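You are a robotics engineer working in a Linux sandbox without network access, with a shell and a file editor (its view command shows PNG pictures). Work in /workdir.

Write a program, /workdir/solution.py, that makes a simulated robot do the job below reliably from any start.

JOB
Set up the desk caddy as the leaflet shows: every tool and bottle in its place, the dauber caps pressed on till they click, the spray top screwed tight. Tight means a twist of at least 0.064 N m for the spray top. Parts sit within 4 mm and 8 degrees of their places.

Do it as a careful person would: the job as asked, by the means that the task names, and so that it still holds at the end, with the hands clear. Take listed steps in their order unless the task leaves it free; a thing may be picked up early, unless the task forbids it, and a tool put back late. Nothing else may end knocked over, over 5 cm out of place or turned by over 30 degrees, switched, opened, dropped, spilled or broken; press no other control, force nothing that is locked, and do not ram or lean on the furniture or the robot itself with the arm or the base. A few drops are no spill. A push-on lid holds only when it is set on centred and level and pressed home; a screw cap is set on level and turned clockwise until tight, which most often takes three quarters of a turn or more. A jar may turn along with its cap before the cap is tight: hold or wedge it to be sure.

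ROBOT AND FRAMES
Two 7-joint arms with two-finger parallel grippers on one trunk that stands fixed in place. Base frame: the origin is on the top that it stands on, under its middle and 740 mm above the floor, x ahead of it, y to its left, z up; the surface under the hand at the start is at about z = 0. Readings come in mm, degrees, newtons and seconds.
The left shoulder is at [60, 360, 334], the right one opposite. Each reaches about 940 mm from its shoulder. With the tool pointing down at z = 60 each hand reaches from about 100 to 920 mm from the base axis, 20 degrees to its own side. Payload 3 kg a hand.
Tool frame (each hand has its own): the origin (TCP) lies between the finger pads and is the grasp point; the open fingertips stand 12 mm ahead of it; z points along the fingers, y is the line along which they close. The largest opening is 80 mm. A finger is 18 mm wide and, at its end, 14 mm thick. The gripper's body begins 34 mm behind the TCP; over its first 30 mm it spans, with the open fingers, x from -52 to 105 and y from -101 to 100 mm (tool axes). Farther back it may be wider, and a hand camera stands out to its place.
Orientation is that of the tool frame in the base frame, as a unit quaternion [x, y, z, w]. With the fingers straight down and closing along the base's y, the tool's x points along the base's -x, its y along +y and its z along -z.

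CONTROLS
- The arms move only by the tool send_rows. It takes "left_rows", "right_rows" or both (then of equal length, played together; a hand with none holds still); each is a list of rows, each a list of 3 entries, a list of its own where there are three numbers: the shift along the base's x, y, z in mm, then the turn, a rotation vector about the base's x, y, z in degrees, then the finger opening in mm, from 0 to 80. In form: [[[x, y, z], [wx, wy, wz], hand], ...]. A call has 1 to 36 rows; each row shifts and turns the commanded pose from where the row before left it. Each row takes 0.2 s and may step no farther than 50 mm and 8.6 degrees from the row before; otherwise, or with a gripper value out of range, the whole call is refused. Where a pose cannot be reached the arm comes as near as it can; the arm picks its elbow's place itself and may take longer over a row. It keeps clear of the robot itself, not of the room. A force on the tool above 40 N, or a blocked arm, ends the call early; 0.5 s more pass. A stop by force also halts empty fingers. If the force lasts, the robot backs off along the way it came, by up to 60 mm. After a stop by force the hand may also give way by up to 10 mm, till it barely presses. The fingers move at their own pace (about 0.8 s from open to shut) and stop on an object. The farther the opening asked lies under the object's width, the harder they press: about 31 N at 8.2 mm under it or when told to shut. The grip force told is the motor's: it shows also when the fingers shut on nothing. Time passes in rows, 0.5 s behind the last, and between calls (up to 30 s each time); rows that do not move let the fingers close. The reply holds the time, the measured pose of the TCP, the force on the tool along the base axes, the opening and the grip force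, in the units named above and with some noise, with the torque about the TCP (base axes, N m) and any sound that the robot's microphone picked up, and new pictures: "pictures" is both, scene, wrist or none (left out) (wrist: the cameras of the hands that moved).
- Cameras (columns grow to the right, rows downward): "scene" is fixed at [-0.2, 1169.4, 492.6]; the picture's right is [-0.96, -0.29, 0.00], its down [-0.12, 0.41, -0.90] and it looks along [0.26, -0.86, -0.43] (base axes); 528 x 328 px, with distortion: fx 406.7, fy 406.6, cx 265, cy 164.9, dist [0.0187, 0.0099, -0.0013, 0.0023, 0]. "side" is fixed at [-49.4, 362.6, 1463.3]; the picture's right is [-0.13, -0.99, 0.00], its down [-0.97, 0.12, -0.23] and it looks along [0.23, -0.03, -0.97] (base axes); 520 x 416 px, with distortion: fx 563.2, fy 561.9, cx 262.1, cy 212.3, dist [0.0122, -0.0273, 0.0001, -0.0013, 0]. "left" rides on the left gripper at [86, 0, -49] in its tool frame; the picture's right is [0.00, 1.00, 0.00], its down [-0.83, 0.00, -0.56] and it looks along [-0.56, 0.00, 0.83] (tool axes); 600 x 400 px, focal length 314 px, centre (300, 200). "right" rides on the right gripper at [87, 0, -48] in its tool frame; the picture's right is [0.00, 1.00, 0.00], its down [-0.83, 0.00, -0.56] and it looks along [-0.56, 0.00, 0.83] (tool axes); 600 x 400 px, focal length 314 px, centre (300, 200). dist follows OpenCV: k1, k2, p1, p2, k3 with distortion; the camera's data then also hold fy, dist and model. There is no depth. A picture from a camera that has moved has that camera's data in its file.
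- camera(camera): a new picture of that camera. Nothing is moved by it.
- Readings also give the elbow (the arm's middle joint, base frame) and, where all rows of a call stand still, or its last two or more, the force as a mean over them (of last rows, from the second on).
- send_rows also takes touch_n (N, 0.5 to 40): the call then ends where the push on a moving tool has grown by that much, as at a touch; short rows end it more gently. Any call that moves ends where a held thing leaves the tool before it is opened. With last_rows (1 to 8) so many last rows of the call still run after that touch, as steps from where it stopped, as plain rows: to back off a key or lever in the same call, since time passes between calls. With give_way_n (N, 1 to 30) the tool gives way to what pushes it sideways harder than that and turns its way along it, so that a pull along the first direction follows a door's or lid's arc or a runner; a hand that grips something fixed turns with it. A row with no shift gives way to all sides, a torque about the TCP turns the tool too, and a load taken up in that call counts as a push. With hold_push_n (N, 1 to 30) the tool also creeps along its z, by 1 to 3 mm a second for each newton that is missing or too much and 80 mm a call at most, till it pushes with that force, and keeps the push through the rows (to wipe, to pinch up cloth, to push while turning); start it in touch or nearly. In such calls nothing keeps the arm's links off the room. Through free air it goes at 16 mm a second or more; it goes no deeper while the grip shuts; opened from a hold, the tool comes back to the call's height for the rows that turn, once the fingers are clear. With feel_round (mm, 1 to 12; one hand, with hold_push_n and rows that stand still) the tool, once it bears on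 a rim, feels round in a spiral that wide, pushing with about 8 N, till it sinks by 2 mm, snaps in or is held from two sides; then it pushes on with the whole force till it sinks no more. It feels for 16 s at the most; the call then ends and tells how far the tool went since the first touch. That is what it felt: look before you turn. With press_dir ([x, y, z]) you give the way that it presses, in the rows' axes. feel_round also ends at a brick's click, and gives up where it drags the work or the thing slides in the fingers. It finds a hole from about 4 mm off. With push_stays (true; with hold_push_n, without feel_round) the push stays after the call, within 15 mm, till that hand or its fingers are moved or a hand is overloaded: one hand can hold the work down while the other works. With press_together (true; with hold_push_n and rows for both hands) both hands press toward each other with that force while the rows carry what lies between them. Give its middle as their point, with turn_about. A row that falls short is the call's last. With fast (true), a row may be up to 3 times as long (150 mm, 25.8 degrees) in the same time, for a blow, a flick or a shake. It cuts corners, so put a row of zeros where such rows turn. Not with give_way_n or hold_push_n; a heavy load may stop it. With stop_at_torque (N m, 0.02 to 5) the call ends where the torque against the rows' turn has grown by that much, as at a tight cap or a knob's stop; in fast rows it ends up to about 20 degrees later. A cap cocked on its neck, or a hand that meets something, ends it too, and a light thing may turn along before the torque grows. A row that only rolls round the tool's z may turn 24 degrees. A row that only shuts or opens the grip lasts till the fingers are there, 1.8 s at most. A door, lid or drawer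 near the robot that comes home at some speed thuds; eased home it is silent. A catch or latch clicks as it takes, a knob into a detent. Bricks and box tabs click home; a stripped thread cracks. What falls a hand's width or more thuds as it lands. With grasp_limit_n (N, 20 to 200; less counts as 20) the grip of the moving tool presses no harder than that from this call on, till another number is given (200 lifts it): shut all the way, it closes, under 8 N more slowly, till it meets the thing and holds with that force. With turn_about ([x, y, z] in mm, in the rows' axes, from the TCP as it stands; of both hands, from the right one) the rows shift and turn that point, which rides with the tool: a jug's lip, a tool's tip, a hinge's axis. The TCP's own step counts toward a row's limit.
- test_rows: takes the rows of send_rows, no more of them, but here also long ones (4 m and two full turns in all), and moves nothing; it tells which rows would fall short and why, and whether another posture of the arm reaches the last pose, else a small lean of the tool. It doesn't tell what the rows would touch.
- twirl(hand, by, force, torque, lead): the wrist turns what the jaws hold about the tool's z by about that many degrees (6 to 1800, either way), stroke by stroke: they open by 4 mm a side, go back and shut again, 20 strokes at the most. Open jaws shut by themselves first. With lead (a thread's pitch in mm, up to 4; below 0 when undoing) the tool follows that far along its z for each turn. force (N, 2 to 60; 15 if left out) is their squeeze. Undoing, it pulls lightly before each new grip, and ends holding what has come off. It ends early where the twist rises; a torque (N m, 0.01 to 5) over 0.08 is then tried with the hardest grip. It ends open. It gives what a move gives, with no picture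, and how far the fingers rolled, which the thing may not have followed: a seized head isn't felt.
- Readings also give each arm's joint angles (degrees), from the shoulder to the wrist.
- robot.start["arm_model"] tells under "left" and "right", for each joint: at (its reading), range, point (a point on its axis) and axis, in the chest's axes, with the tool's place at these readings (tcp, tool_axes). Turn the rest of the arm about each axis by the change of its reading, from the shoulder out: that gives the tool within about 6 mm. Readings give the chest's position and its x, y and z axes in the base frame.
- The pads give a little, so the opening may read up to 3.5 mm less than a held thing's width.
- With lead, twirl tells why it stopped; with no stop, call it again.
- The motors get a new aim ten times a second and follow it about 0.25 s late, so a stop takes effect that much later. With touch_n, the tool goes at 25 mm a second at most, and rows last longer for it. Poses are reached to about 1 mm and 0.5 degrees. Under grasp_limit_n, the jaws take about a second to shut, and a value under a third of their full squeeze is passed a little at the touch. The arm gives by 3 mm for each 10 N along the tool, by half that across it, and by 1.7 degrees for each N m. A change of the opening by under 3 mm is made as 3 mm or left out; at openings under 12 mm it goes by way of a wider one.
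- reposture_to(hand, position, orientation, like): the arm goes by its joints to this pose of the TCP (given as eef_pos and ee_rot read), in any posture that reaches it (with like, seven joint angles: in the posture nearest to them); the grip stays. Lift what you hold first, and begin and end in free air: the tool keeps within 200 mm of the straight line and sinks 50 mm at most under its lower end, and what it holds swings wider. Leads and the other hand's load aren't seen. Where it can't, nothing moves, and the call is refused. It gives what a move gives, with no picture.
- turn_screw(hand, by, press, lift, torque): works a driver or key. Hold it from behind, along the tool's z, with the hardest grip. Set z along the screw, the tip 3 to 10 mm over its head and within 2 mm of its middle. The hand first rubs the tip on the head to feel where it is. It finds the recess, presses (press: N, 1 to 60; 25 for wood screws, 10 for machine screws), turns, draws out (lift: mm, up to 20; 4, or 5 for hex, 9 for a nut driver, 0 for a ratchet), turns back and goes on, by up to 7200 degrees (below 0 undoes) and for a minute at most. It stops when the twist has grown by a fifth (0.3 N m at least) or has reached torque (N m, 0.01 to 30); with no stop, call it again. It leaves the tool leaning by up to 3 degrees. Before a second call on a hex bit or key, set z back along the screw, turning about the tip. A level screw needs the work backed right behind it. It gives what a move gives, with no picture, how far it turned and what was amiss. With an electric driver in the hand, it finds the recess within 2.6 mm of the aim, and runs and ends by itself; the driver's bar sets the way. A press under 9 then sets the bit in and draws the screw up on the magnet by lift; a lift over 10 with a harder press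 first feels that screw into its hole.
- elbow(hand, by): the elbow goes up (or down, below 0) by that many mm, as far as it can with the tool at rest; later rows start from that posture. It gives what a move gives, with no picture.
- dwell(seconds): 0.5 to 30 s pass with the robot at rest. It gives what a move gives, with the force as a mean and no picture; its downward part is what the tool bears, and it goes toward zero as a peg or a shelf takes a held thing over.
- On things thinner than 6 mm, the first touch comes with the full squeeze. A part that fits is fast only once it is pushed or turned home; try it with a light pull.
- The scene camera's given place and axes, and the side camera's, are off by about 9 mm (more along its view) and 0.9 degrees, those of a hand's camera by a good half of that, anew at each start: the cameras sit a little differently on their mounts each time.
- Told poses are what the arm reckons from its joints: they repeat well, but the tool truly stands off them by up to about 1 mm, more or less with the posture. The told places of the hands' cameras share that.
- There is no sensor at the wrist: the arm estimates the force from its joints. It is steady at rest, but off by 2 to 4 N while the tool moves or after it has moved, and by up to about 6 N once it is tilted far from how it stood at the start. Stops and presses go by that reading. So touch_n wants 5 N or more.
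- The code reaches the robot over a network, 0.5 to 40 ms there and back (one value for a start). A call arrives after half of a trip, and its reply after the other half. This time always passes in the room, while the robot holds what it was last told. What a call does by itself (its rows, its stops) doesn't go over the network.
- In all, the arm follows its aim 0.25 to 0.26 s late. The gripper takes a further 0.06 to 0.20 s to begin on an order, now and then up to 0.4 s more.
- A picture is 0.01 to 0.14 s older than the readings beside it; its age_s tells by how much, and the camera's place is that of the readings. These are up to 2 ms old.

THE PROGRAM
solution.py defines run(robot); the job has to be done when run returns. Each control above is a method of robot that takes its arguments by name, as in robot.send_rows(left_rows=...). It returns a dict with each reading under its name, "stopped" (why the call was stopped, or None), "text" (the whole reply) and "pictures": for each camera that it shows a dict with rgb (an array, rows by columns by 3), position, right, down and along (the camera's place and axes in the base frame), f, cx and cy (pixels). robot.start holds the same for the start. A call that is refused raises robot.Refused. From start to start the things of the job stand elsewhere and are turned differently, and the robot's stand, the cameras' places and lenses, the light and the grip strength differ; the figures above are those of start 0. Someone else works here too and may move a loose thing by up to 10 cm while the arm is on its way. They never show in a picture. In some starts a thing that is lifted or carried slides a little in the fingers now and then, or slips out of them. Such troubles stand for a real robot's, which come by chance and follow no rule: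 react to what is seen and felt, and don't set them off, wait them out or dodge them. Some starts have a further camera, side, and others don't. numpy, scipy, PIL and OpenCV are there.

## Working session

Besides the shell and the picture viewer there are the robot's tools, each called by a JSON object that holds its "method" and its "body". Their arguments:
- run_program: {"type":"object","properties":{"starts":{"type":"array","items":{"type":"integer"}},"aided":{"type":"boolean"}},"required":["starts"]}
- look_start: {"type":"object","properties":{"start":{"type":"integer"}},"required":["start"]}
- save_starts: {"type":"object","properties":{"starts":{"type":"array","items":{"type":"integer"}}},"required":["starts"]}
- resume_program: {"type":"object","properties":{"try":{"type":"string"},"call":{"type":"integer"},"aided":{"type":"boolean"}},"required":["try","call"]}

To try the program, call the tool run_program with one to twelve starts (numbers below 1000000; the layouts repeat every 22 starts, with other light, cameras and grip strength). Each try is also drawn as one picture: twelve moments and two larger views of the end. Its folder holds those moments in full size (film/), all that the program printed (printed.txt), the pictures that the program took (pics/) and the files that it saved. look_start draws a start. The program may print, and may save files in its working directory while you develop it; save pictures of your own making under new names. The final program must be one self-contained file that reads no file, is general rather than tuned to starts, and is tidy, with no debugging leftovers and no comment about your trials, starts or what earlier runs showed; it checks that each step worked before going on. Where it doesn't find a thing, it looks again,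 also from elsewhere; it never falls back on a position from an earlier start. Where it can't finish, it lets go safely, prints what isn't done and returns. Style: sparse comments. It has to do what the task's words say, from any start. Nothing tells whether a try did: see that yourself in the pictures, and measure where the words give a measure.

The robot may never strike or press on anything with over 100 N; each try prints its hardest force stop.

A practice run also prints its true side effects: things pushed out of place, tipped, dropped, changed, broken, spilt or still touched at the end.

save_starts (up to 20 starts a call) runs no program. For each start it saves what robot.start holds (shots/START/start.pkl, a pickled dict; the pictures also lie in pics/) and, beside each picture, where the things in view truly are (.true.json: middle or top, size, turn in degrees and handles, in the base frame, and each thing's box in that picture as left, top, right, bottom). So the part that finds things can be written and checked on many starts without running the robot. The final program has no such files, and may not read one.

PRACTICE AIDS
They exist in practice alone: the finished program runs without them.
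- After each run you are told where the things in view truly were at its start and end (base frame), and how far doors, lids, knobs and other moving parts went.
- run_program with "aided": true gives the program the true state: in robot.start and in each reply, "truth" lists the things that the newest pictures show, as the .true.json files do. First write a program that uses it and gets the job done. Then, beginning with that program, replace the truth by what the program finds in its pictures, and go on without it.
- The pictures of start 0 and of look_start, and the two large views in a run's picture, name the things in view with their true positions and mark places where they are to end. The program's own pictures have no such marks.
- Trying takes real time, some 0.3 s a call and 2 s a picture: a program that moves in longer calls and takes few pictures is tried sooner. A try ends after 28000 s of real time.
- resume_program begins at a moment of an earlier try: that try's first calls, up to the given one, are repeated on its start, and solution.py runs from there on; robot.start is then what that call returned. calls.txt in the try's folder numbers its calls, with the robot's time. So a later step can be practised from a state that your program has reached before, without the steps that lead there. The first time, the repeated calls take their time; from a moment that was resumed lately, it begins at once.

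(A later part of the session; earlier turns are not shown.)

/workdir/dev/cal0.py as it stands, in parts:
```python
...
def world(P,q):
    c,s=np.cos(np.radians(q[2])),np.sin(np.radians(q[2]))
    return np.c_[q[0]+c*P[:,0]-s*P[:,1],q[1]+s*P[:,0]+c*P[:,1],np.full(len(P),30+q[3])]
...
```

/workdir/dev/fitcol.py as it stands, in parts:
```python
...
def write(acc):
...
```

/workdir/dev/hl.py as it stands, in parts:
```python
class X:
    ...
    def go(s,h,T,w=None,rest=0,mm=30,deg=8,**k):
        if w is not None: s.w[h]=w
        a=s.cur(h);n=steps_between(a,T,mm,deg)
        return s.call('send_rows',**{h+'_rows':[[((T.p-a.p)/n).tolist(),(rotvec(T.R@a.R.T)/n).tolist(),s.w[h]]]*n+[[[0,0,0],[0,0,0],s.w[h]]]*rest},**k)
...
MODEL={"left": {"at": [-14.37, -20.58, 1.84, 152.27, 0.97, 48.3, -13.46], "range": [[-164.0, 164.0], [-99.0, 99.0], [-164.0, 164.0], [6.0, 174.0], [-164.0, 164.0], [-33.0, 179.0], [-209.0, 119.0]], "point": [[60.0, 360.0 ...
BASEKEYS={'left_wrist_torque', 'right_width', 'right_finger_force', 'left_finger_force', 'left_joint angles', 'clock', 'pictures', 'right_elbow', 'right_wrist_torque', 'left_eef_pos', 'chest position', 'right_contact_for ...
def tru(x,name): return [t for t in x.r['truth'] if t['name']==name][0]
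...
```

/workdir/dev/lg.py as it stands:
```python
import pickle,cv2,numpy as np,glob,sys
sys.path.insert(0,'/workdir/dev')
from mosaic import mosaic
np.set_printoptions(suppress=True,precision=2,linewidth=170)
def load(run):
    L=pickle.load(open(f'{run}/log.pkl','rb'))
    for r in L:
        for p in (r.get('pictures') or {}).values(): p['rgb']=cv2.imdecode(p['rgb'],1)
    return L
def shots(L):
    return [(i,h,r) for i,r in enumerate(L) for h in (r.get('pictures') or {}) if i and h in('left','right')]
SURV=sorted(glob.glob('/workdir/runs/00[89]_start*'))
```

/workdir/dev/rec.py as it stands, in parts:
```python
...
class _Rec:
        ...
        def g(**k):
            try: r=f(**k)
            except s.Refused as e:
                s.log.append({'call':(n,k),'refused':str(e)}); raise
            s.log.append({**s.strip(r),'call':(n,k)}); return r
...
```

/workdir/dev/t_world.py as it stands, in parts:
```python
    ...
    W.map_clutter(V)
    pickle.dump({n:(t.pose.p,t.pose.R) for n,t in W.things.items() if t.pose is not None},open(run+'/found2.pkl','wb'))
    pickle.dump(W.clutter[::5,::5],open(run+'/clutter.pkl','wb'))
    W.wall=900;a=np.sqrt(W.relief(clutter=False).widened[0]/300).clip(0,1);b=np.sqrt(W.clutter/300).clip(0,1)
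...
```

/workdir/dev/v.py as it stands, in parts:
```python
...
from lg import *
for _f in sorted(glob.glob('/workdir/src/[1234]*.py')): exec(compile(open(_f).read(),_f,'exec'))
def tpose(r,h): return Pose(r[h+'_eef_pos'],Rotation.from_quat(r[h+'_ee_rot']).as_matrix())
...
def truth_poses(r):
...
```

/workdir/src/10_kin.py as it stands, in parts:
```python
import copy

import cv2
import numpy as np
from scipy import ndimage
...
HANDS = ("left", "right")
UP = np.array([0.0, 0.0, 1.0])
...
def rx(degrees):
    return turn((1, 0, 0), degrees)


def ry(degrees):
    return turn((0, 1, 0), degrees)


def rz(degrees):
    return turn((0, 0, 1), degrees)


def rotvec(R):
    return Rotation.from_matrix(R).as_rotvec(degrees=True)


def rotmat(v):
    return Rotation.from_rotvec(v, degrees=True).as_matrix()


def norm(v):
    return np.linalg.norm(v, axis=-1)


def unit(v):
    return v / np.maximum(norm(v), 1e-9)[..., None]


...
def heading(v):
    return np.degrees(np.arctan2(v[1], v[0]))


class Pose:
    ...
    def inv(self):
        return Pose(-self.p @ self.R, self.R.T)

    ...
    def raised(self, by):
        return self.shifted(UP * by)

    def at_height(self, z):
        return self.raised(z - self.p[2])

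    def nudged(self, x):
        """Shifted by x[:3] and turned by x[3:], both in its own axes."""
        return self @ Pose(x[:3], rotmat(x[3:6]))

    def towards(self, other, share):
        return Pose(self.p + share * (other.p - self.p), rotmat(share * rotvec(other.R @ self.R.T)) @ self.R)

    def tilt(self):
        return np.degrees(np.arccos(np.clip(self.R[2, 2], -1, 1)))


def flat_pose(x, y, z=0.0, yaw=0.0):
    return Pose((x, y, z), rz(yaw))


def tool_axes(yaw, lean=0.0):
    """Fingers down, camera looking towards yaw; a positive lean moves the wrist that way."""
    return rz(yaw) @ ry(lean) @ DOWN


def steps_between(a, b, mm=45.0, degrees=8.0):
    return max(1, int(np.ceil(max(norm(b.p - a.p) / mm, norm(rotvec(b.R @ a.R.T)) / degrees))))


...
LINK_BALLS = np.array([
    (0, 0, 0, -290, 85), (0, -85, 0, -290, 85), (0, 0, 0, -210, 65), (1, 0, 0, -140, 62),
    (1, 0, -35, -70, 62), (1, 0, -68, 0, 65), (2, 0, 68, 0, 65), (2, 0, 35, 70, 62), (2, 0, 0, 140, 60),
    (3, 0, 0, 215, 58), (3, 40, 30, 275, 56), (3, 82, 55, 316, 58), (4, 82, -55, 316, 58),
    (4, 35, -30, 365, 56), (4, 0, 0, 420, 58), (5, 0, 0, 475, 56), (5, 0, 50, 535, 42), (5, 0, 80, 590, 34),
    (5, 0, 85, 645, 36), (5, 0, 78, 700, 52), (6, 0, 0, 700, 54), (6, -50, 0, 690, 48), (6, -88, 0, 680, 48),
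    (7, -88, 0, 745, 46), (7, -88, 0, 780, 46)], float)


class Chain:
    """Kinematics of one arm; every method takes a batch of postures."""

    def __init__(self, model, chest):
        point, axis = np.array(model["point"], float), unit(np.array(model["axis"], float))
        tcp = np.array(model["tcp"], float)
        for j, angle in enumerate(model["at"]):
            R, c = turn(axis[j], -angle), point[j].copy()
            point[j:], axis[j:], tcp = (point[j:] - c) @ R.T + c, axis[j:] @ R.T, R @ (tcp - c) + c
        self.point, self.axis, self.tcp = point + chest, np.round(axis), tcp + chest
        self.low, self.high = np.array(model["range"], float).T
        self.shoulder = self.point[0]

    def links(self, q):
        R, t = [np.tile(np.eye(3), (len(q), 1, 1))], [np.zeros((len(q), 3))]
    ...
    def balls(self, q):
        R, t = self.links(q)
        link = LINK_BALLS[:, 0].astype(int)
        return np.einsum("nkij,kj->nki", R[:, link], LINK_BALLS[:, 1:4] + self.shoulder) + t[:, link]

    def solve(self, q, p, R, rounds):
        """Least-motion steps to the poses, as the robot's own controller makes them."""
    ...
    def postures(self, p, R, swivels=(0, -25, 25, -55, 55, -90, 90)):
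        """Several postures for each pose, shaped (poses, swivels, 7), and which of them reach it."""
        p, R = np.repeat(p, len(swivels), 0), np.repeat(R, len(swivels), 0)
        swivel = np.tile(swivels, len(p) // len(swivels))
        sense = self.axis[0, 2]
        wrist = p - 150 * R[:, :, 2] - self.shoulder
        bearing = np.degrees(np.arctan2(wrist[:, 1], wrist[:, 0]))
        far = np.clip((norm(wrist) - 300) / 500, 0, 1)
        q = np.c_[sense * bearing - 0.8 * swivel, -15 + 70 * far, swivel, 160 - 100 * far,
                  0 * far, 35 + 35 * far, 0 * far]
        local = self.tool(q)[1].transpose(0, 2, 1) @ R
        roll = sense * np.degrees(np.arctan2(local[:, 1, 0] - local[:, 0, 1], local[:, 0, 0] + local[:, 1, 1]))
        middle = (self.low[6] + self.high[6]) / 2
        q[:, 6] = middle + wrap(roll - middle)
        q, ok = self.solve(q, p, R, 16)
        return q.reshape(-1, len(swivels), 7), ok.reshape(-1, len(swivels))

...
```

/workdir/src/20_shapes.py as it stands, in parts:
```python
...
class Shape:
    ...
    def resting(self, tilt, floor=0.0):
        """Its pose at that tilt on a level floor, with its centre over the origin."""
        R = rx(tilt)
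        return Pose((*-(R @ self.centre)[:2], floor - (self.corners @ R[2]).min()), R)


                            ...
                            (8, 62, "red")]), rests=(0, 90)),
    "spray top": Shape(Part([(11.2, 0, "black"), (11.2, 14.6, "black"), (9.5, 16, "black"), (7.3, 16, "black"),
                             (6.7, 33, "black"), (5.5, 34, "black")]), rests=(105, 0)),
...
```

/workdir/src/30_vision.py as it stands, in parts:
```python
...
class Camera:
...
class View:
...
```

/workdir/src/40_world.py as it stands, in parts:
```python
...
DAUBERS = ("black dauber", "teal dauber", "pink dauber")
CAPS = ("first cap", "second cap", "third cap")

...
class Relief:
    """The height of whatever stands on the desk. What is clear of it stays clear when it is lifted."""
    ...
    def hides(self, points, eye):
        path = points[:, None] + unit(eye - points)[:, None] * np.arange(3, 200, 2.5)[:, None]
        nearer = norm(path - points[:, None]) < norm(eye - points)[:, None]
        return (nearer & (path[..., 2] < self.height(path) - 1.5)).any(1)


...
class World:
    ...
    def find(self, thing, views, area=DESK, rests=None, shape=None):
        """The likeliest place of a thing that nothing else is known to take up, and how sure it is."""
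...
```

```bash
cd /workdir && cat dev/exp10.py | cut -c1-260 && python - <<'E'
import pickle,glob,collections
seen={}
for f in sorted(glob.glob('runs/*/log.pkl')):
    if f[5:8] in('008','009'): continue
    for r in pickle.load(open(f,'rb'))[1:]:
        n,k=r['call']
        if 'refused' in r: seen.setdefault(('ref',r['refused'][:40]),r['refused'][:260]);continue
        if n=='test_rows': seen.setdefault(('test',r['text'][:25]),(list(r),r['text'][:420]))
        if r.get('stopped'): seen.setdefault(('stop',r['stopped'][:22]),r['stopped'][:200])
        if 'out of reach' in r['text']: i=r['text'].find('out of reach');seen.setdefault('oor',(r['stopped'],r['text'][max(0,i-150):i+150]))
        for a in r:
            if a not in('text','pictures','call') and not a.startswith(('left_','right_')): seen.setdefault(('key',a),str(r[a])[:90])
for k,v in seen.items(): print(k if k[0]=='key' else k[0],v)
E
```

```text
def run(robot):
    x=PP(robot);h='left'
    for k in HANDS: x.go(k,x.cur(k).at_height(360))
    x.hop('right',Pose([200,-760,380],tool_axes(-70)))
    cad=flat_pose(299,87,0,-89.2)
    def sh(name): 
        t=tru(x,name);print('   in hand',name,x.cur(h).inv()(t['centre']),t['tilt'])
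    x.pick(h,Pose([433,180,64],tool_axes(-72)),80);sh('spotted cup')
    T=Pose(cad([-90.8,35.7,70]),tool_axes(-89))
    x.go(h,T.at_height(200));x.go(h,T.raised(32),rest=2,pictures='wrist');x.go(h,T.raised(-3),mm=5,touch_n=8);x.say(h,'put')
    if x.cur(h).p[2]>75: x.grip(h,0,10,hold_push_n=10,feel_round=4);x.say(h,'feel');x.go(h,T.raised(-3),mm=5,touch_n=8);x.say(h,'put')
    x.grip(h,70);x.go(h,T.at_height(200));ts(x,'spotted cup')
    c=tru(x,'spotted cup');cup=flat_pose(c['centre'][0],c['centre'][1],0,c['yaw'])
    for yaw,lean,d in ((-89,34,130),(-89,10,150),(-40,20,150)): x.go(h,camview(cup([0,0,84]),yaw,lean,d),w=80,rest=3,pictures='wrist')
    d=rz(-75)@[1,0,0]
    for name,Ln,s,lean,z,ang,app in (('glue pen',122,86,45,19.5,-60,-100),('mop brush',164,86,24,20,60,-160),('detail brush',145,86,35,19,180,-89)):
        t=tru(x,name);p=np.array(t['centre'])+d*(s-Ln/2);p[2]=z
        T=Pose(p,tool_axes(-75,lean));x.pick(h,T,30,up=230);sh(name)
        hole=cup(rz(ang)@[14.7,0,84]);T=Pose(hole+[0,0,s],tool_axes(app,lean-90))
        x.go(h,x.cur(h).at_height(330));x.hop(h,T.at_height(330));x.go(h,T.raised(6),rest=3,pictures='wrist');ts(x,name)
        x.go(h,T.raised(-64),mm=5,touch_n=6,pictures='wrist');x.say(h,'put')
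        if x.cur(h).p[2]>T.p[2]-15:
            x.grip(h,0,10,hold_push_n=8,feel_round=4,press_dir=[0,0,-1]);x.say(h,'feel');x.go(h,x.cur(h).at_height(T.p[2]-64),mm=5,touch_n=6);x.say(h,'put')
        x.grip(h,24);x.go(h,x.cur(h).shifted(-40*x.cur(h).R[:,2]),pictures='wrist');x.go(h,x.cur(h).at_height(330));ts(x,name)
    t=tru(x,'pocket ruler');p=np.array(t['centre'])+d*(-5);p[2]=16
    x.pick(h,Pose(p,tool_axes(-75,0)),40);sh('pocket ruler')
    A=Pose([400,40,260],tool_axes(-90,-45));x.go(h,x.cur(h).at_height(330));x.hop(h,A.at_height(330));x.go(h,A,rest=2,pictures='wrist')
    B=A@Pose([-65,0,0],np.array([[0,1,0],[0,0,1],[1,0,0]]).T@np.eye(3))
    B=Pose(A([-65,0,0]),np.c_[A.R@[0,1,0],A.R@[0,0,1],A.R@[1,0,0]])
    print('B',B.p,B.R)
    Bp=B.shifted(-120*B.R[:,2]);x.hop('right',Bp.shifted([0,-100,30]));x.go('right',Bp,w=30,rest=2,pictures='wrist')
    x.go('right',B,mm=15,rest=2,pictures='wrist',touch_n=8);x.say('right','at');x.grip('right',0);x.say('right','grip');x.say('left','left')
    x.grip('left',40);x.go('left',A.shifted(-80*A.R[:,2]));x.shot('right');h='right';sh('pocket ruler')
('key', 'stopped') None
('key', 'clock') 3.7
('key', "right joints allow a turn about the tool's z of") [180.0, -260.0]
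('key', 'chest position') [-0.1, -0.2, 333.9]
('key', 'chest axes') [[1.0, 0.0, 0.0], [0.0, 1.0, 0.0], [0.0, 0.0, 1.0]]
('key', 'truth') [{'name': 'desk caddy', 'centre': [308.0, 130.0, 15.0], 'size': [292.0, 156.0, 30.0], 'yaw
('key', "left joints allow a turn about the tool's z of") [270.0, -160.0]
o (None, 'right_width: 80.1\nright_finger_force: 0.1\nright_joint angles: [54.9, 67.4, 8.6, 34.8, -0.5, 125.1, 4.4]\nright_elbow: [235.9, -89.1, 380.0]\nright hand out of reach, approached as far as the arm can: row 10 (row 10: the arm is stretched; short by 9.0 mm and 5.0 degrees)\nright joints allow a turn about')
('key', 'right hand out of reach, approached as far as the arm can') row 10 (row 10: the arm is stretched; short by 9.0 mm and 5.0 degrees)
('key', 'taken') 
('key', 'left hand out of reach, approached as far as the arm can') row 6 (row 6: joint 3, 7 at its end (1 is at the shoulder); short by 1.0 mm and 6.0 degree
ref it found no way there; nothing moved
stop stopped in row 2 (right hand): the force on the tool passed its limit at 40 N (the readings are from after the stop); the commanded pose is now the measured one
('key', 'stops so far') 1, the hardest at 40 N
('key', 'stopped in row 2 (right hand)') the force on the tool passed its limit at 40 N (the readings are from after the stop); the
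stop stopped (right hand): the held thing left the tool; the commanded pose is now the measured one
('key', 'heard') thud
('key', 'stopped (right hand)') the held thing left the tool; the commanded pose is now the measured one
stop stopped in row 9 (right hand): the force on the tool changed by as much as was asked; the commanded pose now lies on the row's line, as far along as the tool got
('key', 'stopped in row 9 (right hand)') the force on the tool changed by as much as was asked; the commanded pose now lies on the 
stop stopped in row 8 (right hand): the force on the tool changed by as much as was asked; the commanded pose now lies on the row's line, as far along as the tool got
('key', 'stopped in row 8 (right hand)') the force on the tool changed by as much as was asked; the commanded pose now lies on the 
stop stopped in row 5 (right hand): the force on the tool passed its limit at 69 N (the readings are from after the stop); the commanded pose is now the measured one
('key', 'stopped in row 5 (right hand)') the force on the tool passed its limit at 69 N (the readings are from after the stop); the
stop stopped in row 7 (right hand): the force on the tool changed by as much as was asked; the commanded pose now lies on the row's line, as far along as the tool got
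('key', 'stopped in row 7 (right hand)') the force on the tool changed by as much as was asked; the commanded pose now lies on the 
stop stopped in row 1 (right hand): the arm was blocked (arm near the robot's body); the commanded pose is now the measured one
('key', 'stopped in row 1 (right hand)') the arm was blocked (arm near the robot's body); the commanded pose is now the measured on
('key', 'fingers rolled') 540.0
('key', 'strokes') 4
stop stopped in row 6 (right hand): the force on the tool changed by as much as was asked; the commanded pose now lies on the row's line, as far along as the tool got
('key', 'stopped in row 6 (right hand)') the force on the tool changed by as much as was asked; the commanded pose now lies on the 
ref 80.1 is not a number from 0 to 80
stop stopped in row 4 (left hand): the force on the tool changed by as much as was asked; the commanded pose now lies on the row's line, as far along as the tool got
('key', 'stopped in row 4 (left hand)') the force on the tool changed by as much as was asked; the commanded pose now lies on the 
('key', 'the left tool went since the first touch') [4.5, 1.5, -0.9]
stop stopped in row 2 (left hand): the force on the tool changed by as much as was asked; the commanded pose now lies on the row's line, as far along as the tool got
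('key', 'stopped in row 2 (left hand)') the force on the tool changed by as much as was asked; the commanded pose now lies on the 
stop stopped in row 10 (left hand): it sank and bears again, or is held from two sides; the commanded pose is now the measured one
('key', 'stopped in row 10 (left hand)') it sank and bears again, or is held from two sides; the commanded pose is now the measured
stop stopped in row 14 (left hand): the force on the tool changed by as much as was asked; the commanded pose now lies on the row's line, as far along as the tool got
('key', 'stopped in row 14 (left hand)') the force on the tool changed by as much as was asked; the commanded pose now lies on the 
('key', 'the right wrist leant on something, up to 101 N') 
('key', 'hardest press of base, trunk or arm so far') 101 N
stop stopped in row 4 (right hand): the force on the tool passed its limit at 40 N (the readings are from after the stop); the commanded pose is now the measured one
('key', 'the right wrist leant on something, up to 12 N') 
('key', 'stopped in row 4 (right hand)') the force on the tool passed its limit at 40 N (the readings are from after the stop); the
('key', 'the right wrist leant on something, up to 39 N') 
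('key', 'the right wrist leant on something, up to 10 N') 
```

```bash
cd /workdir && grep -l "hold_push" dev/exp*.py; cut -c1-250 dev/exp8.py | tail -16; grep -h -i -m2 "fall short" runs/*/printed.txt | cut -c1-420 | head -4
```

```text
dev/exp10.py
dev/exp2.py
dev/exp5.py
dev/exp6.py
dev/exp7.py
    t=tru(x,'dome brush')['centre']
    x.pick(h,Pose([t[0],t[1],40],tool_axes(20)),80)
    x.go(h,x.cur(h).at_height(330));x.hop('left',camview([400,-20,320],-90,-56,200));x.shot('left')
    def show():
        x.hop(h,Pose([400,-150,330],tool_axes(90)));x.go(h,Pose([400,-20,330],tool_axes(90)));x.shot(h);x.say(h,'show');x.call('camera',camera='left');x.go(h,Pose([400,-150,330],tool_axes(90)))
    show()
    x.hop('left',Pose([200,760,380],tool_axes(70)))
    T=Pose(cad([-108.3,-43.3,46]),tool_axes(45));x.hop(h,T.at_height(300));x.put(h,T,20,66);ts(x,'dome brush')
    x.pick(h,Pose([83,-38,48],tool_axes(150)),55)
    x.go(h,x.cur(h).at_height(330));x.hop('left',camview([400,-20,320],-90,-56,200));x.shot('left');show()
    x.hop('left',Pose([200,760,380],tool_axes(70)))
    T=Pose(cad([116,-40,54]),tool_axes(91));x.hop(h,T.at_height(300));x.put(h,T,26,46);ts(x,'stamp scrubber')
    x.pick(h,Pose([433,180,64],tool_axes(-72+180)),80)
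    x.go(h,x.cur(h).at_height(330));x.hop(h,Pose([400,-150,330],tool_axes(90)));x.hop('left',camview([400,-20,320],-90,-56,200));x.shot('left');show()
    x.hop('left',Pose([200,760,380],tool_axes(70)))
    T=Pose(cad([-90.8,35.7,70]),tool_axes(91));x.hop(h,T.at_height(300));x.put(h,T,26,70);ts(x,'spotted cup')
[260, 396, 140] {'stopped': None, 'text': "left hand would fall short: row 2 (row 2: the arm would meet the robot's body; short by 160.0 mm and 0.0 degrees; another posture of the arm reaches the last pose)", 'left hand would fall short': "row 2 (row 2: the arm would meet the robot's body; short by 160.0 mm and 0.0 degrees; another posture of the arm reaches the last pose)", 'pictures': {}}
[200, 396, 140] {'stopped': None, 'text': 'left hand would fall short: row 2 (row 2: joint 4 at its end (1 is at the shoulder); short by 187.0 mm and 0.0 degrees; no clear posture reaches the last pose from here; it does with the tool turned by [-21.0, 21.0, 0.0] degrees about the base axes)', 'left hand would fall short': 'row 2 (row 2: joint 4 at its end (1 is at the shoulder); short by 187.0 mm and 0.0 degrees; no
```

```bash
cd /workdir && cut -c1-240 dev/exp7.py; for d in 018 019 020; do tail -12 runs/${d}_start56/printed.txt | cut -c1-130; echo; done
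```

```text
def run(robot):
    x=PP(robot);h='right';x.w[h]=0
    def rep(tag):
        r=x.r;t=tru(x,'spritz bottle');print(tag,'z',r[h+'_eef_pos'][2],'F',r[h+'_contact_force'][2],'Tz',r[h+'_wrist_torque'][2],'b',t['yaw'],t['tilt'],r.get('heard',''),(r['stopped'] or '')[20:70],end='|')
    T0=x.cur(h)
    for s,F in enumerate((18,18,18,18,18,18,25)):
        x.grip(h,0,5,hold_push_n=F);rep('\npush')
        for k in range(4):
            x.call('send_rows',right_rows=[[[0,0,0],[0,0,-10],0]]*3,hold_push_n=F);rep('')
        z=x.cur(h).p[2]
        x.call('send_rows',right_rows=[[[0,0,F*.45/2],[0,0,0],0]]*2);rep('\nease')
        x.grip(h,32)
        x.go(h,T0.at_height(z+(2 if s==0 else 0)),rest=1);x.grip(h,0);rep('shut')
    x.grip(h,32);x.go(h,x.cur(h).raised(40),rest=2,pictures='wrist')
Traceback (most recent call last):
  File "solution.py", line 250, in run
    try: _run(robot)
         ~~~~^^^^^^^
  File "solution.py", line 225, in run
    x.call('elbow',hand=h,by=200);x.say(h,'elbow');print(x.r['right_joint angles'],x.r['right_elbow'],x.r["right joints allow a tu
                                                                                                      ~~~^^^^^^^^^^^^^^^^^^^^^^^^^
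KeyError: "right joints allow a turn about the tool's z of"

touch t202 [259.8  71.5  92.7] F [ 0.1 -0.3  1.2] T [-0.15  0.1   0.1 ] w 21.8 30.8 stopped in row 7 (right hand): the force on th
push t204 [259.9  71.7  92.6] F [-0.5 -2.1  6.1] T [-0.2   0.13  0.1 ] w 21.8 30.6  
[62.0, 14.5, 2.9, 142.1, -1.9, 23.2, -43.4]
twirl t234 [258.6  71.5  91.2] F [ 0.3 -0.7 -0.3] T [ 0.1  -0.04  0.  ] w 35.0 0.1  {'fingers rolled': 540.0, 'strokes': 4}
   truth spritz bottle [259.0, 72.0, 46.0] 129.0 0 [6.0, 85.0]
[101.3, 17.9, -32.6, 141.5, 22.0, 24.6, 119.7]
twirl t274 [258.8  69.7  88.8] F [0.  0.  0.5] T [ 0.01 -0.12 -0.05] w 35.0 0.1  {'fingers rolled': 540.0, 'strokes': 4}
   truth spritz bottle [258.0, 70.0, 46.0] 146.0 0 [6.0, 85.0]
[101.7, 18.3, -33.0, 141.7, 22.8, 24.4, 119.5]

turn z 78.5 yaw 21.0 Fz 21.9 Tz 0.21 b -70.0 0  
turn z 78.6 yaw -9.2 Fz 20.3 Tz 0.1 b -97.0 0  
open z 78.6 yaw -8.9 Fz -0.3 Tz 0.05 b -96.0 0  
shut z 79.1 yaw 110.4 Fz 21.6 Tz -0.04 b -93.0 0  
push z 79.1 yaw 110.4 Fz 18.7 Tz -0.03 b -93.0 0  
turn z 78.9 yaw 80.3 Fz 19.8 Tz 0.09 b -123.0 0  
turn z 79.0 yaw 50.4 Fz 21.2 Tz -0.01 b -153.0 0  
turn z 79.1 yaw 20.5 Fz 21.8 Tz 0.09 b 178.0 0  
turn z 79.4 yaw -9.3 Fz 23.2 Tz 0.15 b 149.0 0  
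open z 80.2 yaw -9.3 Fz -0.5 Tz -0.11 b 148.0 0  
shut z 79.4 yaw 110.4 Fz 19.9 Tz -0.06 b 150.0 1  
push z 79.4 yaw 110.4 Fz 21.4 Tz -0.05 b 150.0 1  
```

```bash
cd /workdir && python - <<'E'
p='src/10_kin.py';s=open(p).read()
s=s.replace("import copy\n","import copy\nfrom collections import namedtuple\nfrom functools import cache\n")
s=s.replace('''    (7, -88, 0, 745, 46), (7, -88, 0, 780, 46)], float)
''','''    (7, -88, 0, 745, 46), (7, -88, 0, 780, 46)], float)
# centre in the tool's frame, radius
HAND_BALLS = np.array([(0, 0, -10, 28), (0, 70, -70, 40), (0, -70, -70, 40), (0, 25, -70, 40), (0, -25, -70, 40),
                       (90, 0, -66, 28), (50, 0, -80, 24), (-35, 0, -64, 24)], float)
BALL_LINKS = np.r_[LINK_BALLS[:, 0], [7] * len(HAND_BALLS)].astype(int)
BALL_RADII = np.r_[LINK_BALLS[:, 4], HAND_BALLS[:, 3]]
IN_HAND = np.arange(len(BALL_RADII)) >= len(LINK_BALLS)
''')
s=s.replace('''        self.shoulder = self.point[0]
''','''        self.shoulder = self.point[0]
        self.centres = np.vstack([LINK_BALLS[:, 1:4] + self.shoulder, HAND_BALLS[:, :3] + self.tcp])
''')
s=s.replace('''        link = LINK_BALLS[:, 0].astype(int)
        return np.einsum("nkij,kj->nki", R[:, link], LINK_BALLS[:, 1:4] + self.shoulder) + t[:, link]
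''','''        return (R[:, BALL_LINKS] @ self.centres[..., None])[..., 0] + t[:, BALL_LINKS]
''')
s=s.replace('''def steps_between(''','''def twist(R):
    """The part of a rotation that goes about z, in degrees."""
    return np.degrees(np.arctan2(R[..., 1, 0] - R[..., 0, 1], R[..., 0, 0] + R[..., 1, 1]))


def steps_between(''')
s=s.replace('''        local = self.tool(q)[1].transpose(0, 2, 1) @ R
        roll = sense * np.degrees(np.arctan2(local[:, 1, 0] - local[:, 0, 1], local[:, 0, 0] + local[:, 1, 1]))
''','''        roll = sense * twist(self.tool(q)[1].transpose(0, 2, 1) @ R)
''')
open(p,'w').write(s)
p='dev/v.py';s=open(p).read()
s=s.replace("[1234]*.py","[1-9]*.py")
open(p,'w').write(s)
E
cat > src/50_arm.py <<'E'
# ---------------------------------------------------------------- arms

# Boxes in the tool's frame; a finger's y counts outward from its pad.
FINGER = np.array([((-9, 0, -6), (9, 15, 12)), ((-10, 0, -18), (10, 21, -6)), ((-11, 2, -34), (11, 27, -18))], float)
PALM = np.array([((-21, -102, -50), (21, 102, -34)), ((-26, -102, -75), (26, 102, -50)),
                 ((-32, -102, -105), (32, 102, -75)), ((-52, -18, -86), (-20, 18, -42)),
                 ((72, -16, -88), (111, 16, -45)), ((20, -8, -100), (75, 8, -60))], float)
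FINGER_OUTLINE = np.array([(side * x, y, z) for side in (-1, 1) for x, y, z in (
    (9, 0, 12), (9, 14, 12), (9, 0, -6), (11, 20, -6), (12, 4, -30), (15, 60, -34))], float)
EYE = Pose((86, 0, -49), ry(-34.2))


class Setback(Exception):
    """A step that didn't go as planned."""


def finger_boxes(opening):
    one = FINGER + (0, opening / 2, 0)
    return np.vstack([one, np.sort(one * (1, -1, 1), axis=1)])


def within(boxes, points, margin):
    points = points[..., None, :]
    return ((points > boxes[:, 0] - margin) & (points < boxes[:, 1] + margin)).all(-1).any(-1)


def box_cloud(boxes, step):
    clouds = []
    for low, high in boxes:
        axes = [np.linspace(a, b, int(np.ceil((b - a) / step)) + 1) for a, b in zip(low, high)]
        grid = np.stack(np.meshgrid(*axes), -1).reshape(-1, 3)
        clouds.append(grid[((grid == low) | (grid == high)).any(1)])
    cloud = np.vstack(clouds)
    return cloud[~within(boxes, cloud, -0.5)].astype(np.float32)


@cache
def finger_cloud(opening):
    return box_cloud(finger_boxes(opening), 7.5)


PALM_CLOUD = box_cloud(PALM, 14)


class Arm:
    def __init__(self, name, robot, readings):
        self.name, self.robot, self.readings = name, robot, readings
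        self.chain = Chain(robot.start["arm_model"][name], np.array(robot.start["chest position"]))
        self.camera, self.opening = Camera(), 80.0
        self.held = self.hold = None
        self.side = np.sign(self.chain.shoulder[1])
        self.berth = Pose(self.chain.shoulder * (1, 1, 0) + (140, 400 * self.side, 380), tool_axes(70 * self.side))
        self.berth_posture = self.chain.postures(self.berth.p[None], self.berth.R[None])[0][0, 0]

    def reading(self, name):
        return np.array(self.readings[f"{self.name}_{name}"], float)

    @property
    def pose(self):
        return Pose(self.reading("eef_pos"), Rotation.from_quat(self.reading("ee_rot")).as_matrix())

    @property
    def posture(self):
        return self.reading("joint angles")

    @property
    def width(self):
        return float(self.reading("width"))

    @property
    def parked(self):
        return norm(self.pose.p - self.berth.p) < 30

    def cloud(self):
        """Points over the hand and what it holds, in the tool's frame."""
        load = [self.hold(self.held.shape.points[::25])] if self.held else []
        return np.vstack([PALM_CLOUD, finger_cloud(round(self.width)), *load]).astype(np.float32)

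    def call(self, control, **arguments):
        reply = getattr(self.robot, control)(**arguments)
        self.readings.update(reply)
        return reply

    def rows(self, path, mm, degrees):
        rows, start = [], self.pose
        for pose in path:
            n = steps_between(start, pose, mm, degrees)
            rows += [[((pose.p - start.p) / n).tolist(), (rotvec(pose.R @ start.R.T) / n).tolist(), self.opening]] * n
            start = pose
        return rows

    def send(self, rows, pictures=None, **options):
        for first in range(0, len(rows), 36):
            wanted = {"pictures": pictures} if pictures and first + 36 >= len(rows) else {}
            reply = self.call("send_rows", **{f"{self.name}_rows": rows[first:first + 36]}, **wanted, **options)
            if reply["stopped"]:
                break
        return reply

    def still(self, count):
        return [[[0, 0, 0], [0, 0, 0], self.opening]] * count

    def can_glide(self, *path):
        return "fall short" not in self.robot.test_rows(**{f"{self.name}_rows": self.rows(path, 900, 90)})["text"]

    def glide(self, *path, mm=40.0, look=False):
        """Moves through free air, and gives the hand camera's view from there if asked."""
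        reply = self.send(self.rows(path, mm, 8) + self.still(2 * look), "wrist" if look else None)
        if reply["stopped"]:
            raise Setback(reply["stopped"].split(";")[0])
        if path and norm(self.pose.p - path[-1].p) > 6:
            raise Setback(f"the {self.name} hand fell short")
        return self.view(reply) if look else None

    def look(self):
        return self.glide(look=True)

    def view(self, reply):
        fingers = [self.pose((FINGER_OUTLINE + (0, self.width / 2, 0)) * (1, side, 1)) for side in (-1, 1)]
        view = View(reply["pictures"][self.name], self.camera, fingers)
        view.tool = self.pose
        return view

    def feel(self, *legs, force=8.0):
        """Goes to each (pose, mm a row) till it touches something; tells whether it did."""
        rows, start = [], self.pose
        for pose, mm in legs:
            n = steps_between(start, pose, mm, 2)
            rows += [[((pose.p - start.p) / n).tolist(), (rotvec(pose.R @ start.R.T) / n).tolist(), self.opening]] * n
            start = pose
        return bool(self.send(rows, touch_n=force)["stopped"])

    def set_fingers(self, opening):
        self.opening = float(np.clip(opening, 0, 80))
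        self.send(self.still(1))

    def swing(self, pose, posture):
        try:
            reply = self.call("reposture_to", hand=self.name, position=pose.p.tolist(), like=posture.tolist(),
                              orientation=Rotation.from_matrix(pose.R).as_quat().tolist())
        except self.robot.Refused:
            return False
        if reply["stopped"]:
            raise Setback(reply["stopped"].split(";")[0])
        return True
E
cat > src/60_plan.py <<'E'
# ---------------------------------------------------------------- planning

Grip = namedtuple("Grip", "pose width opening cost")
Station = namedtuple("Station", "cost hand tool posture strain")
Route = namedtuple("Route", "cost station rise swings sink")

LEANS = (0, -15, 15, -30, 30, -45, 45, -60, 60, -75, 75, -90, 90)
TOOLS = (*CUP_HOLES, "ruler", "creaser")
# heights at which a thing may be gripped, the best first, and headings of the hand
HOLDS = {
    **{name: ((55, 48), (0,)) for name in DAUBERS},
    "spritz bottle": ((50, 42), (0,)), "mister": ((64, 54), (0,)), "scrubber": ((46, 39), (0,)),
    "dome brush": ((38,), (0,)), "cap": ((14, 9.5), (0,)), "spray top": ((13.5, 8), (0,)),
    "cup": ((62, 52), (0, 180, 20, -20, 160, 200, 40, -40, 140, 220)), "divider": ((68, 56), (0,)),
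    "glue pen": ((88, 94, 102, 108, 60, 45), (0,)), "detail brush": ((88, 94, 102, 60, 45), (0,)),
    "mop brush": ((88, 94, 104, 116, 70, 50), (0,)), "ruler": ((80, 66, 50, 94, 120, 134), (90, 270, 0, 180)),
    "creaser": ((80, 66, 50, 92, 100), (90, 270, 0, 180)),
}
# how far from upright a thing rights itself when it is let go
RIGHTING = {"spray top": 28, "cap": 28}
REST_COST, LAY_COST, PASS_COST = 12.0, 24.0, 9.0


def make_grip(shape, pose, cost=0.0):
    """The grip with the tool at this pose in the thing's frame, or None if the hand doesn't fit round it there."""
    points = pose.inv()(shape.points[::3])
    x, y, z = abs(points[:, 0]), abs(points[:, 1]), points[:, 2]
    pads = (x < 9) & (z > -6) & (z < 12)
    if not pads.any() or within(PALM, points[z < -30], 3).any():
        return None
    width = 2 * y[pads].max()
    if (2 * y[(x < 11) & (z < 0)] > width + 2).any():
        return None
    return Grip(pose, width, min(80, 2 * round(max(width + 10, 16) / 2)), cost)


@cache
def grips_of(kind):
    heights, spins = HOLDS[kind]
    grips = []
    for rank, height in enumerate(heights):
        for spin in spins:
            for lean in LEANS:
                for back, price in ((0, 0), (4, 1), (8, 3), (11, 8)):
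                    pose = Pose(UP * height, tool_axes(spin, lean)).nudged((0, 0, -back, 0, 0, 0))
                    cost = price + rank / 3 + abs(lean) / (60 if kind in TOOLS else 18) + min(spin % 180, -spin % 180) / 60
                    if back < 11 or abs(lean) == 90:
                        grips.append(make_grip(SHAPES[kind], pose, cost))
    return sorted(filter(None, grips), key=lambda grip: grip.cost)


def spins_of(thing):
    """The turns about its own axis that leave a thing as it was."""
    return rz(np.arange(0, 360, 15.0 if thing.shape.order == 0 else 180.0 if thing.kind == "divider" else 360.0))


def levelled(thing, pose):
    """The same pose, with a round thing spun so that its x lies level."""
    if thing.shape.order or pose.tilt() < 20:
        return pose
    return Pose(pose.p, rz(heading(pose.R[:, 2]) + 90) @ rx(pose.tilt()))


def ball_gaps(a, b, mine, theirs):
    gaps = norm(a[:, mine, None] - b[:, None, theirs]) - BALL_RADII[mine, None] - BALL_RADII[theirs]
    return gaps.min((1, 2))


def hands_fit(one, other):
    """Whether two hands can have these grips at once, and come and go."""
    if not -0.75 < one.pose.R[:, 2] @ other.pose.R[:, 2] < 0.55:
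        return False
    for a, b in ((one, other), (other, one)):
        cloud = (a.pose.inv() @ b.pose)(np.vstack([PALM_CLOUD, finger_cloud(b.opening)])[::2])
        if within(np.vstack([PALM, finger_boxes(a.opening)]), cloud, 20).any():
            return False
    return True


class Planner:
    def __init__(self, world, arms):
        self.world, self.arms = world, arms
        self.barred = []

    def other(self, arm):
        return next(other for other in self.arms if other is not arm)

    def room(self, p, R, opening, relief):
        """The price of the narrowest gap between the hand at each pose and what stands around."""
        cost, k = np.full(len(p), np.inf), np.flatnonzero(R[:, 2, 2] < 0.1)
        axes, origin = R.transpose(0, 2, 1).astype(np.float32), p[:, None].astype(np.float32)
        for margin, price in ((2, 8), (4, 3), (8, 1), (14, 0)):
            for cloud, side, above in ((finger_cloud(opening), margin, 0.4 + margin / 20), (PALM_CLOUD, margin + 4, margin + 2)):
                points = cloud @ axes[k] + origin[k]
                k = k[(points[..., 2] - relief.height(points, side) > above).all(1)]
            cost[k] = price
        return cost

    def strain(self, arm, q, relief, beside=None, hands_meet=False):
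        """The price of each posture for being near a joint's end, the robot or the room."""
        other = self.other(arm)
        balls, theirs = arm.chain.balls(q), other.chain.balls(np.atleast_2d(other.berth_posture if beside is None else beside))
        fore, every = BALL_LINKS >= 5, BALL_LINKS >= 0
        gap = ball_gaps(balls, balls, fore, BALL_LINKS <= 2)
        gap = np.minimum(gap, ball_gaps(balls, theirs, (BALL_LINKS >= 3) & ~IN_HAND, every) - 20)
        gap = np.minimum(gap, ball_gaps(balls, theirs, IN_HAND, ~IN_HAND if hands_meet else every) - 10)
        for size, margin in ((BALL_RADII < 50, 54), (BALL_RADII >= 50, 66)):
            k = size & (BALL_LINKS >= 4) & ~IN_HAND
            gap = np.minimum(gap, (balls[:, k, 2] - 0.9 * BALL_RADII[k] - relief.height(balls[:, k], margin)).min(1))
        slack = arm.chain.slack(q)
        cost = np.maximum(0, 20 - slack) / 6 + np.maximum(0, 40 - gap) / 12 + abs(q[:, 2]) / 150
        return np.where((slack > 2) & (gap > 5), cost, np.inf)

    def stations(self, arm, p, R, opening, relief, cost=0.0, rise=100.0, hands_meet=False):
        """Those of the tool's poses that the arm can take and rise from, the best first."""
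        cost = cost + self.room(p, R, opening, relief)
        for hand, tool in self.barred:
            cost[(hand == arm.name) & (norm(p - tool.p) < 8) & ((R * tool.R).sum((1, 2)) > 2.96)] = np.inf
        k = np.flatnonzero(np.isfinite(cost) & (norm(p - 150 * R[:, :, 2] - arm.chain.shoulder) < 830))
        if not len(k):
            return []
        q, ok = arm.chain.postures(p[k], R[k])
        k, q = np.repeat(k, ok.sum(1)), q[ok]
        if not len(k):
            return []
        high, ok = arm.chain.solve(q, p[k] + rise * UP, R[k], 5)
        strain = np.maximum(self.strain(arm, q, relief), self.strain(arm, high, relief)) + np.where(ok, 0, np.inf)
        best = {}
        for i in np.argsort(cost[k] + strain):
            if np.isfinite(strain[i]):
                best.setdefault(k[i], Station(cost[k[i]] + strain[i], arm.name, Pose(p[k[i]], R[k[i]]), q[i], strain[i]))
        return list(best.values())

    def stations_for(self, arm, thing, pose, grip, relief, picking=False):
        R = pose.R @ spins_of(thing)
        p, R = pose.p + R @ grip.pose.p, R @ grip.pose.R
        cost = np.where(abs(R[:, 2, 1]) > 0.3, np.inf, 6 * abs(R[:, 2, 1])) if picking else 0.0
        return self.stations(arm, p, R, grip.opening, relief, cost)

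    def viewpoints(self, arm, target, distances, taken=()):
        """Stations from which the hand's camera looks at a point, unlike the views already taken."""
        yaw, lean, far = (v.ravel() for v in np.meshgrid(np.arange(0, 360, 30.0), (34.0, 17.0, 0.0, -17.0), distances))
        R = tool_axes(yaw, lean)
        along = R @ EYE.R[:, 2]
        eye = target - far[:, None] * along
        cost = abs(lean - 34) / 25 + (far - distances[0]) / 60
        for view in taken:
            cost += 4 * np.exp(-(norm(eye - view.pose.p) / 90) ** 2)
        relief = self.world.relief()
        cost += 6 * np.array([relief.hides(target[None] + 15 * UP, e)[0] for e in eye])
        return self.stations(arm, eye - R @ EYE.p, R, 80, Relief(relief.widened[0] + 25), cost, rise=20)

    def low_routes(self, arm, stations, hover, relief):
        """Ways by rows, no higher than need be."""
        start, cloud, share = arm.pose, arm.cloud()[::2], np.linspace(0, 1, 13)
        routes, paths = [], []
        for station in stations:
            goal = station.tool
            short = twist(goal.R @ start.R.T)
            for sweep in (short, short - 360 * np.sign(short)):
                if abs(sweep) > 300:
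                    continue
                R = rz(sweep * share) @ rotmat(share[:, None] * rotvec(rz(-sweep) @ goal.R @ start.R.T)) @ start.R
                around = cloud @ R.transpose(0, 2, 1)
                for bulge in (0, 90, 200, -90):
                    p = start.p + share[:, None] * (goal.raised(hover).p - start.p)
                    p[:, 0] += bulge * np.sin(np.pi * share)
                    price, cruise = min((price + (need := (relief.height(around + p[:, None], margin) - around[..., 2]).max() + 22)
                                         / 60, need) for margin, price in ((24, 0), (8, 2), (4, 5)))
                    if cruise < 480:
                        p[:, 2] = np.maximum(p[:, 2], cruise)
                        cost = station.cost - station.strain + price + abs(sweep) / 150 + abs(bulge) / 120
                        across = [Pose(*pose) for pose in zip(p, R)]
                        routes.append(Route(cost, station, [across[0], *across, across[-1], goal.raised(hover)], (), ()))
                        paths.append([start.towards(across[0], 0.5), *across,
                                      *(across[-1].towards(goal, s) for s in (0.35, 0.7, 1))])
        if not routes:
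            return []
        q, strain = np.tile(arm.posture, (len(routes), 1)), []
        for poses in zip(*paths):
            q, ok = arm.chain.solve(q, np.array([a.p for a in poses]), np.array([a.R for a in poses]), 4)
            strain.append(self.strain(arm, q, relief, self.other(arm).posture) + np.where(ok, 0, np.inf))
        strain = 0.7 * strain[-1] + 0.3 * np.max(strain, 0)
        return [route._replace(cost=route.cost + s) for route, s in zip(routes, strain) if np.isfinite(s)]

    def can_swing(self, arm, a, b, relief):
        q = a + np.linspace(0, 1, 15)[:, None] * (b - a)
        p, R = arm.chain.tool(q)
        line = unit(p[-1] - p[0])
        along = np.clip((p - p[0]) @ line, 0, norm(p[-1] - p[0]))
        points = arm.cloud()[::3] @ R.transpose(0, 2, 1) + p[:, None]
        return (norm(p - p[0] - along[:, None] * line).max() < 180 and p[:, 2].min() > min(p[0, 2], p[-1, 2]) - 40
                and (points[1:-1, :, 2] - relief.height(points[1:-1], 24)).min() > 40
                and np.isfinite(self.strain(arm, q[1:-1], relief, self.other(arm).posture)).all())

    def high_route(self, arm, station, hover, relief):
        """A way by the joints, above everything, which ends in the station's own posture."""
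        ends = []
        for pose, q in ((arm.pose, arm.posture), (station.tool.raised(hover), station.posture)):
            heights = np.unique(np.maximum(pose.p[2], (240, 300, 360, 420)))
            p, R = np.array([pose.at_height(z).p for z in heights]), np.tile(pose.R, (len(heights), 1, 1))
            q, ok = arm.chain.solve(np.tile(q, (len(heights), 1)), p, R, 10)
            ok &= np.isfinite(self.strain(arm, q, relief, self.other(arm).posture)) | (heights == pose.p[2])
            ends.append([(Pose(p[k], pose.R), q[k]) for k in np.flatnonzero(np.cumprod(ok))])
        pairs = sorted(((a, b) for a in ends[0] for b in ends[1]), key=lambda pair: pair[0][0].p[2] + pair[1][0].p[2])
        for detour in (False, True):
            for a, b in pairs:
                stops = [a, b]
                if detour:
                    middle = (a[1] + b[1]) / 2 * (1, 0, 0, 0, 0, 0, 1) + (0, -20, 0, 135, 0, 65, 0)
                    stops.insert(1, (Pose(*(v[0] for v in arm.chain.tool(middle[None]))), middle))
                if all(self.can_swing(arm, one[1], two[1], relief) for one, two in zip(stops, stops[1:])):
                    cost = station.cost + (11 if arm.held else 5) + 2 * detour
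                    return Route(cost, station, [a[0]], stops[1:], [station.tool.raised(hover)])
        return None

    def routes(self, arm, stations, hover):
        relief = self.world.relief(arm.held)
        now = arm.pose.R
        near = sorted(stations, key=lambda s: s.cost + norm(rotvec(s.tool.R @ now.T)) / 120)[:5]
        routes = self.low_routes(arm, near, hover, relief)
        routes += filter(None, (self.high_route(arm, station, hover, relief) for station in stations[:3]))
        return sorted(routes, key=lambda route: route.cost)


class Errand:
    """The ways of bringing one thing to its seat: straight, from hand to hand, or with a rest on the desk."""

    def __init__(self, planner, thing, seat):
        self.planner, self.thing, self.seat = planner, thing, seat
        self.relief = planner.world.relief(thing)
        self.grips = grips_of(thing.kind)
        self.known = {}

    def seatings(self, arm, grip):
        key = arm.name, id(grip)
        if key not in self.known:
            self.known[key] = grip, self.planner.stations_for(arm, self.thing, self.seat, grip, self.relief)
        return self.known[key][1]

    def seating_cost(self, arm, grip):
        stations = self.seatings(arm, grip)
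        return stations[0].cost if stations else np.inf

    def takers(self, arm):
        """The grips with which this arm can seat the thing, with their cost."""
        if arm.name not in self.known:
            priced = [(grip.cost + self.seating_cost(arm, grip), grip) for grip in self.grips if grip.cost < 5]
            self.known[arm.name] = sorted((pair for pair in priced if np.isfinite(pair[0])), key=lambda pair: pair[0])
        return self.known[arm.name]

    def passes(self, arm, grip):
        """Grips for the other hand to take the thing over with, the best first."""
        spins = spins_of(self.thing)[::3]
        for cost, taker in self.takers(self.planner.other(arm))[:40] if self.thing.kind in TOOLS else ():
            for spin in spins:
                turned = taker._replace(pose=Pose(R=spin) @ taker.pose)
                if hands_fit(grip, turned):
                    yield cost + PASS_COST, turned

    def rest_poses(self):
        """Poses over the origin in which the thing may be put down, with their cost."""
        shape, slant = self.thing.shape, RIGHTING.get(self.thing.kind, 0)
        poses = [(REST_COST if tilt == 0 else LAY_COST, shape.resting(tilt)) for tilt in shape.rests]
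        return poses + [(REST_COST + tilt / 10, shape.resting(tilt)) for tilt in (slant / 2, slant) if slant]

    def resting_cost(self, grip):
        open_desk = Relief(np.zeros(GRID_SIZE, np.float32))
        costs = [np.inf]
        for cost, pose in self.rest_poses():
            R = pose.R @ spins_of(self.thing)
            p, R = pose.p + R @ grip.pose.p, R @ grip.pose.R
            costs.append(cost + (self.planner.room(p, R, grip.opening, open_desk) + 30 * abs(R[:, 2, 1])).min())
        return min(costs)

    def pick(self, pose=None, relays=True):
        """The best arm, grip and stations for taking the thing up, and the cost of the whole way from there."""
        pose = levelled(self.thing, pose or self.thing.pose)
        best, options = (np.inf, None, None, []), []
        for grip in self.grips:
            for arm in self.planner.arms:
                cost = grip.cost + 0.7 * arm.parked
                if cost < best[0] - 0.5:
                    stations = self.planner.stations_for(arm, self.thing, pose, grip, self.relief, True)
                    if stations:
                        options.append((cost + stations[0].cost, arm, grip, stations))
                        total = options[-1][0] + self.seating_cost(arm, grip)
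                        best = (total, *options[-1][1:]) if total < best[0] else best
        for cost, arm, grip, stations in sorted(options, key=lambda option: option[0]) if relays else ():
            if cost + PASS_COST < best[0]:
                total = cost + min(self.resting_cost(grip), next(self.passes(arm, grip), (np.inf,))[0])
                best = (total, arm, grip, stations) if total < best[0] else best
        return best
E
cat > dev/fake.py <<'E'
from v import *
from hl import MODEL
class FakeRobot:
    class Refused(Exception): pass
    start={'arm_model':MODEL,'chest position':[0,0,334.]}
def setq(arm,q):
    p,R=arm.chain.tool(q[None]);arm.readings.update({arm.name+'_eef_pos':p[0],arm.name+'_ee_rot':Rotation.from_matrix(R[0]).as_quat(),arm.name+'_joint angles':q,arm.name+'_width':80})
def layout(k):
    """world for layout k: from a survey if there is one, else from the truth of a saved start"""
    rd={};arms=[Arm(h,FakeRobot,rd) for h in HANDS]
    for a in arms: setq(a,a.berth_posture)
    W=World([a.chain.shoulder for a in arms]);W.clutter[:]=0
    run=[r for r in SURV if int(r[-2:])%22==k]
    if run:
        for n,a in pickle.load(open(run[0]+'/found2.pkl','rb')).items(): W[n].pose=Pose(*a)
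        W.clutter=np.kron(pickle.load(open(run[0]+'/clutter.pkl','rb')),np.ones((5,5),np.float32))
    else:
        import json
        T={}
        for s in (k,k+22):
            for f in glob.glob(f'/workdir/shots/{s}/**/*.true.json',recursive=True):
                d=json.load(open(f));d=d['things'] if isinstance(d,dict) else d
                T.update(truth_poses({'truth':[{**t,'centre':t.get('centre',t.get('middle'))} for t in d if 'yaw' in t]}))
        for n,q in T.items(): W['first cap' if n=='cap' else n].pose=q
        n=[n for n in STANDS['rack'] if n in T][0];W['rack'].pose=(T[n]@STANDS['rack'][n].inv()).at_height(0)
        for n,o in STANDS['rack'].items(): W[n].pose=W['rack'].pose@o
        if 'divider' in T: W['holder'].pose=T['divider'].at_height(0)
        W['leaflet'].pose=Pose((548,T['caddy'].p[1]+10,0),rz(-90)@rx(-30))
    W.wall=W['leaflet'].pose(W['leaflet'].shape.corners)[:,0].max()
    return W,arms,Planner(W,arms)
def seat_of(W,n):
    if n in CAPS: return W[DAUBERS[CAPS.index(n)]].pose@Pose((0,0,64.5))
    if n=='spray top': return W['spritz bottle'].pose@Pose((0,0,67))
    if n in CUP_HOLES: return W['cup'].pose@Pose((*CUP_HOLES[n][:2],12))
    return W['caddy'].pose@flat_pose(*{**WELLS,**SLOTS}[n][:2],FLOOR,90*(n=='divider'))
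ORDER=('divider',*DAUBERS,*CAPS,'spritz bottle','mister','scrubber','spray top','dome brush','cup','glue pen','detail brush','mop brush','creaser','ruler')
def gd(g): 
    a=-g.pose.R[:,2];return 's%.0f b%.0f y%.0f'%(g.pose.p[2],np.degrees(np.arccos(a[2]))*(-1 if g.pose.R[2,0]<0 else 1),heading(g.pose.R[:,1])-90)
E
cat > dev/t_plan.py <<'E'
import sys; sys.path.insert(0,'/workdir/dev')
from fake import *
for k in ([int(a) for a in sys.argv[1].split(',')] if sys.argv[1]!='all' else range(22)):
    W,arms,P=layout(k);out=[];t0=time.time()
    for n in ORDER:
        th=W[n];seat=seat_of(W,n)
        if th.pose is not None:
            E=Errand(P,th,seat);c,arm,g,st=E.pick()
            if arm is None: out.append(f'{n}:NONE[{len(E.takers(arms[0]))},{len(E.takers(arms[1]))}]')
            elif c>6:
                d=E.seating_cost(arm,g);way='direct' if abs(g.cost+.7+st[0].cost+d-c)<.01 else 'rest' if abs(g.cost+.7+st[0].cost+E.resting_cost(g)-c)<.01 else 'pass'
                out.append(f'{n[:7]}:{arm.name[0]} {way} {c:.0f}'+(f' ({gd(g)} p{st[0].cost:.0f} d{d:.0f})' if len(sys.argv)>2 else ''))
        th.pose=seat
    print(k,W['caddy'].pose.p[:2].round(),'%.0fs'%(time.time()-t0),' | '.join(out),flush=True)
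E
python -c "
import sys; sys.path.insert(0,'dev')
from fake import *
t=time.time();print({k:len(grips_of(k)) for k in HOLDS},time.time()-t,len(PALM_CLOUD),len(finger_cloud(30)))" && python dev/t_plan.py 12,0 v
```

```text
{'black dauber': 82, 'teal dauber': 82, 'pink dauber': 82, 'spritz bottle': 74, 'mister': 82, 'scrubber': 81, 'dome brush': 41, 'cap': 82, 'spray top': 82, 'cup': 466, 'divider': 21, 'glue pen': 204, 'detail brush': 117, 'mop brush': 118, 'ruler': 641, 'creaser': 580} 0.8015275001525879 755 312
12 [299.  88.] 26s spritz :r direct 7 (s58 b0 y0 p0 d3) | spray t:r rest 30 (s9 b-75 y0 p0 dinf) | detail :l direct 12 (s89 b-75 y0 p8 d1) | mop bru:l rest 38 (s54 b-60 y0 p8 dinf) | creaser:l pass 21 (s50 b-90 y90 p3 dinf) | ruler:NONE[36,56]
0 [320. 345.] 27s second cap:NONE[36,36] | third cap:NONE[46,44] | spritz :l rest 13 (s50 b0 y0 p0 dinf) | spray t:r rest 30 (s9 b-75 y0 p0 dinf) | dome br:l direct 8 (s40 b60 y0 p1 d1) | glue pe:l direct 7 (s90 b-60 y0 p5 d0) | detail :l direct 7 (s88 b90 y0 p3 d1) | mop bru:l direct 21 (s90 b75 y0 p13 d3) | creaser:NONE[0,2] | ruler:NONE[4,0]
```

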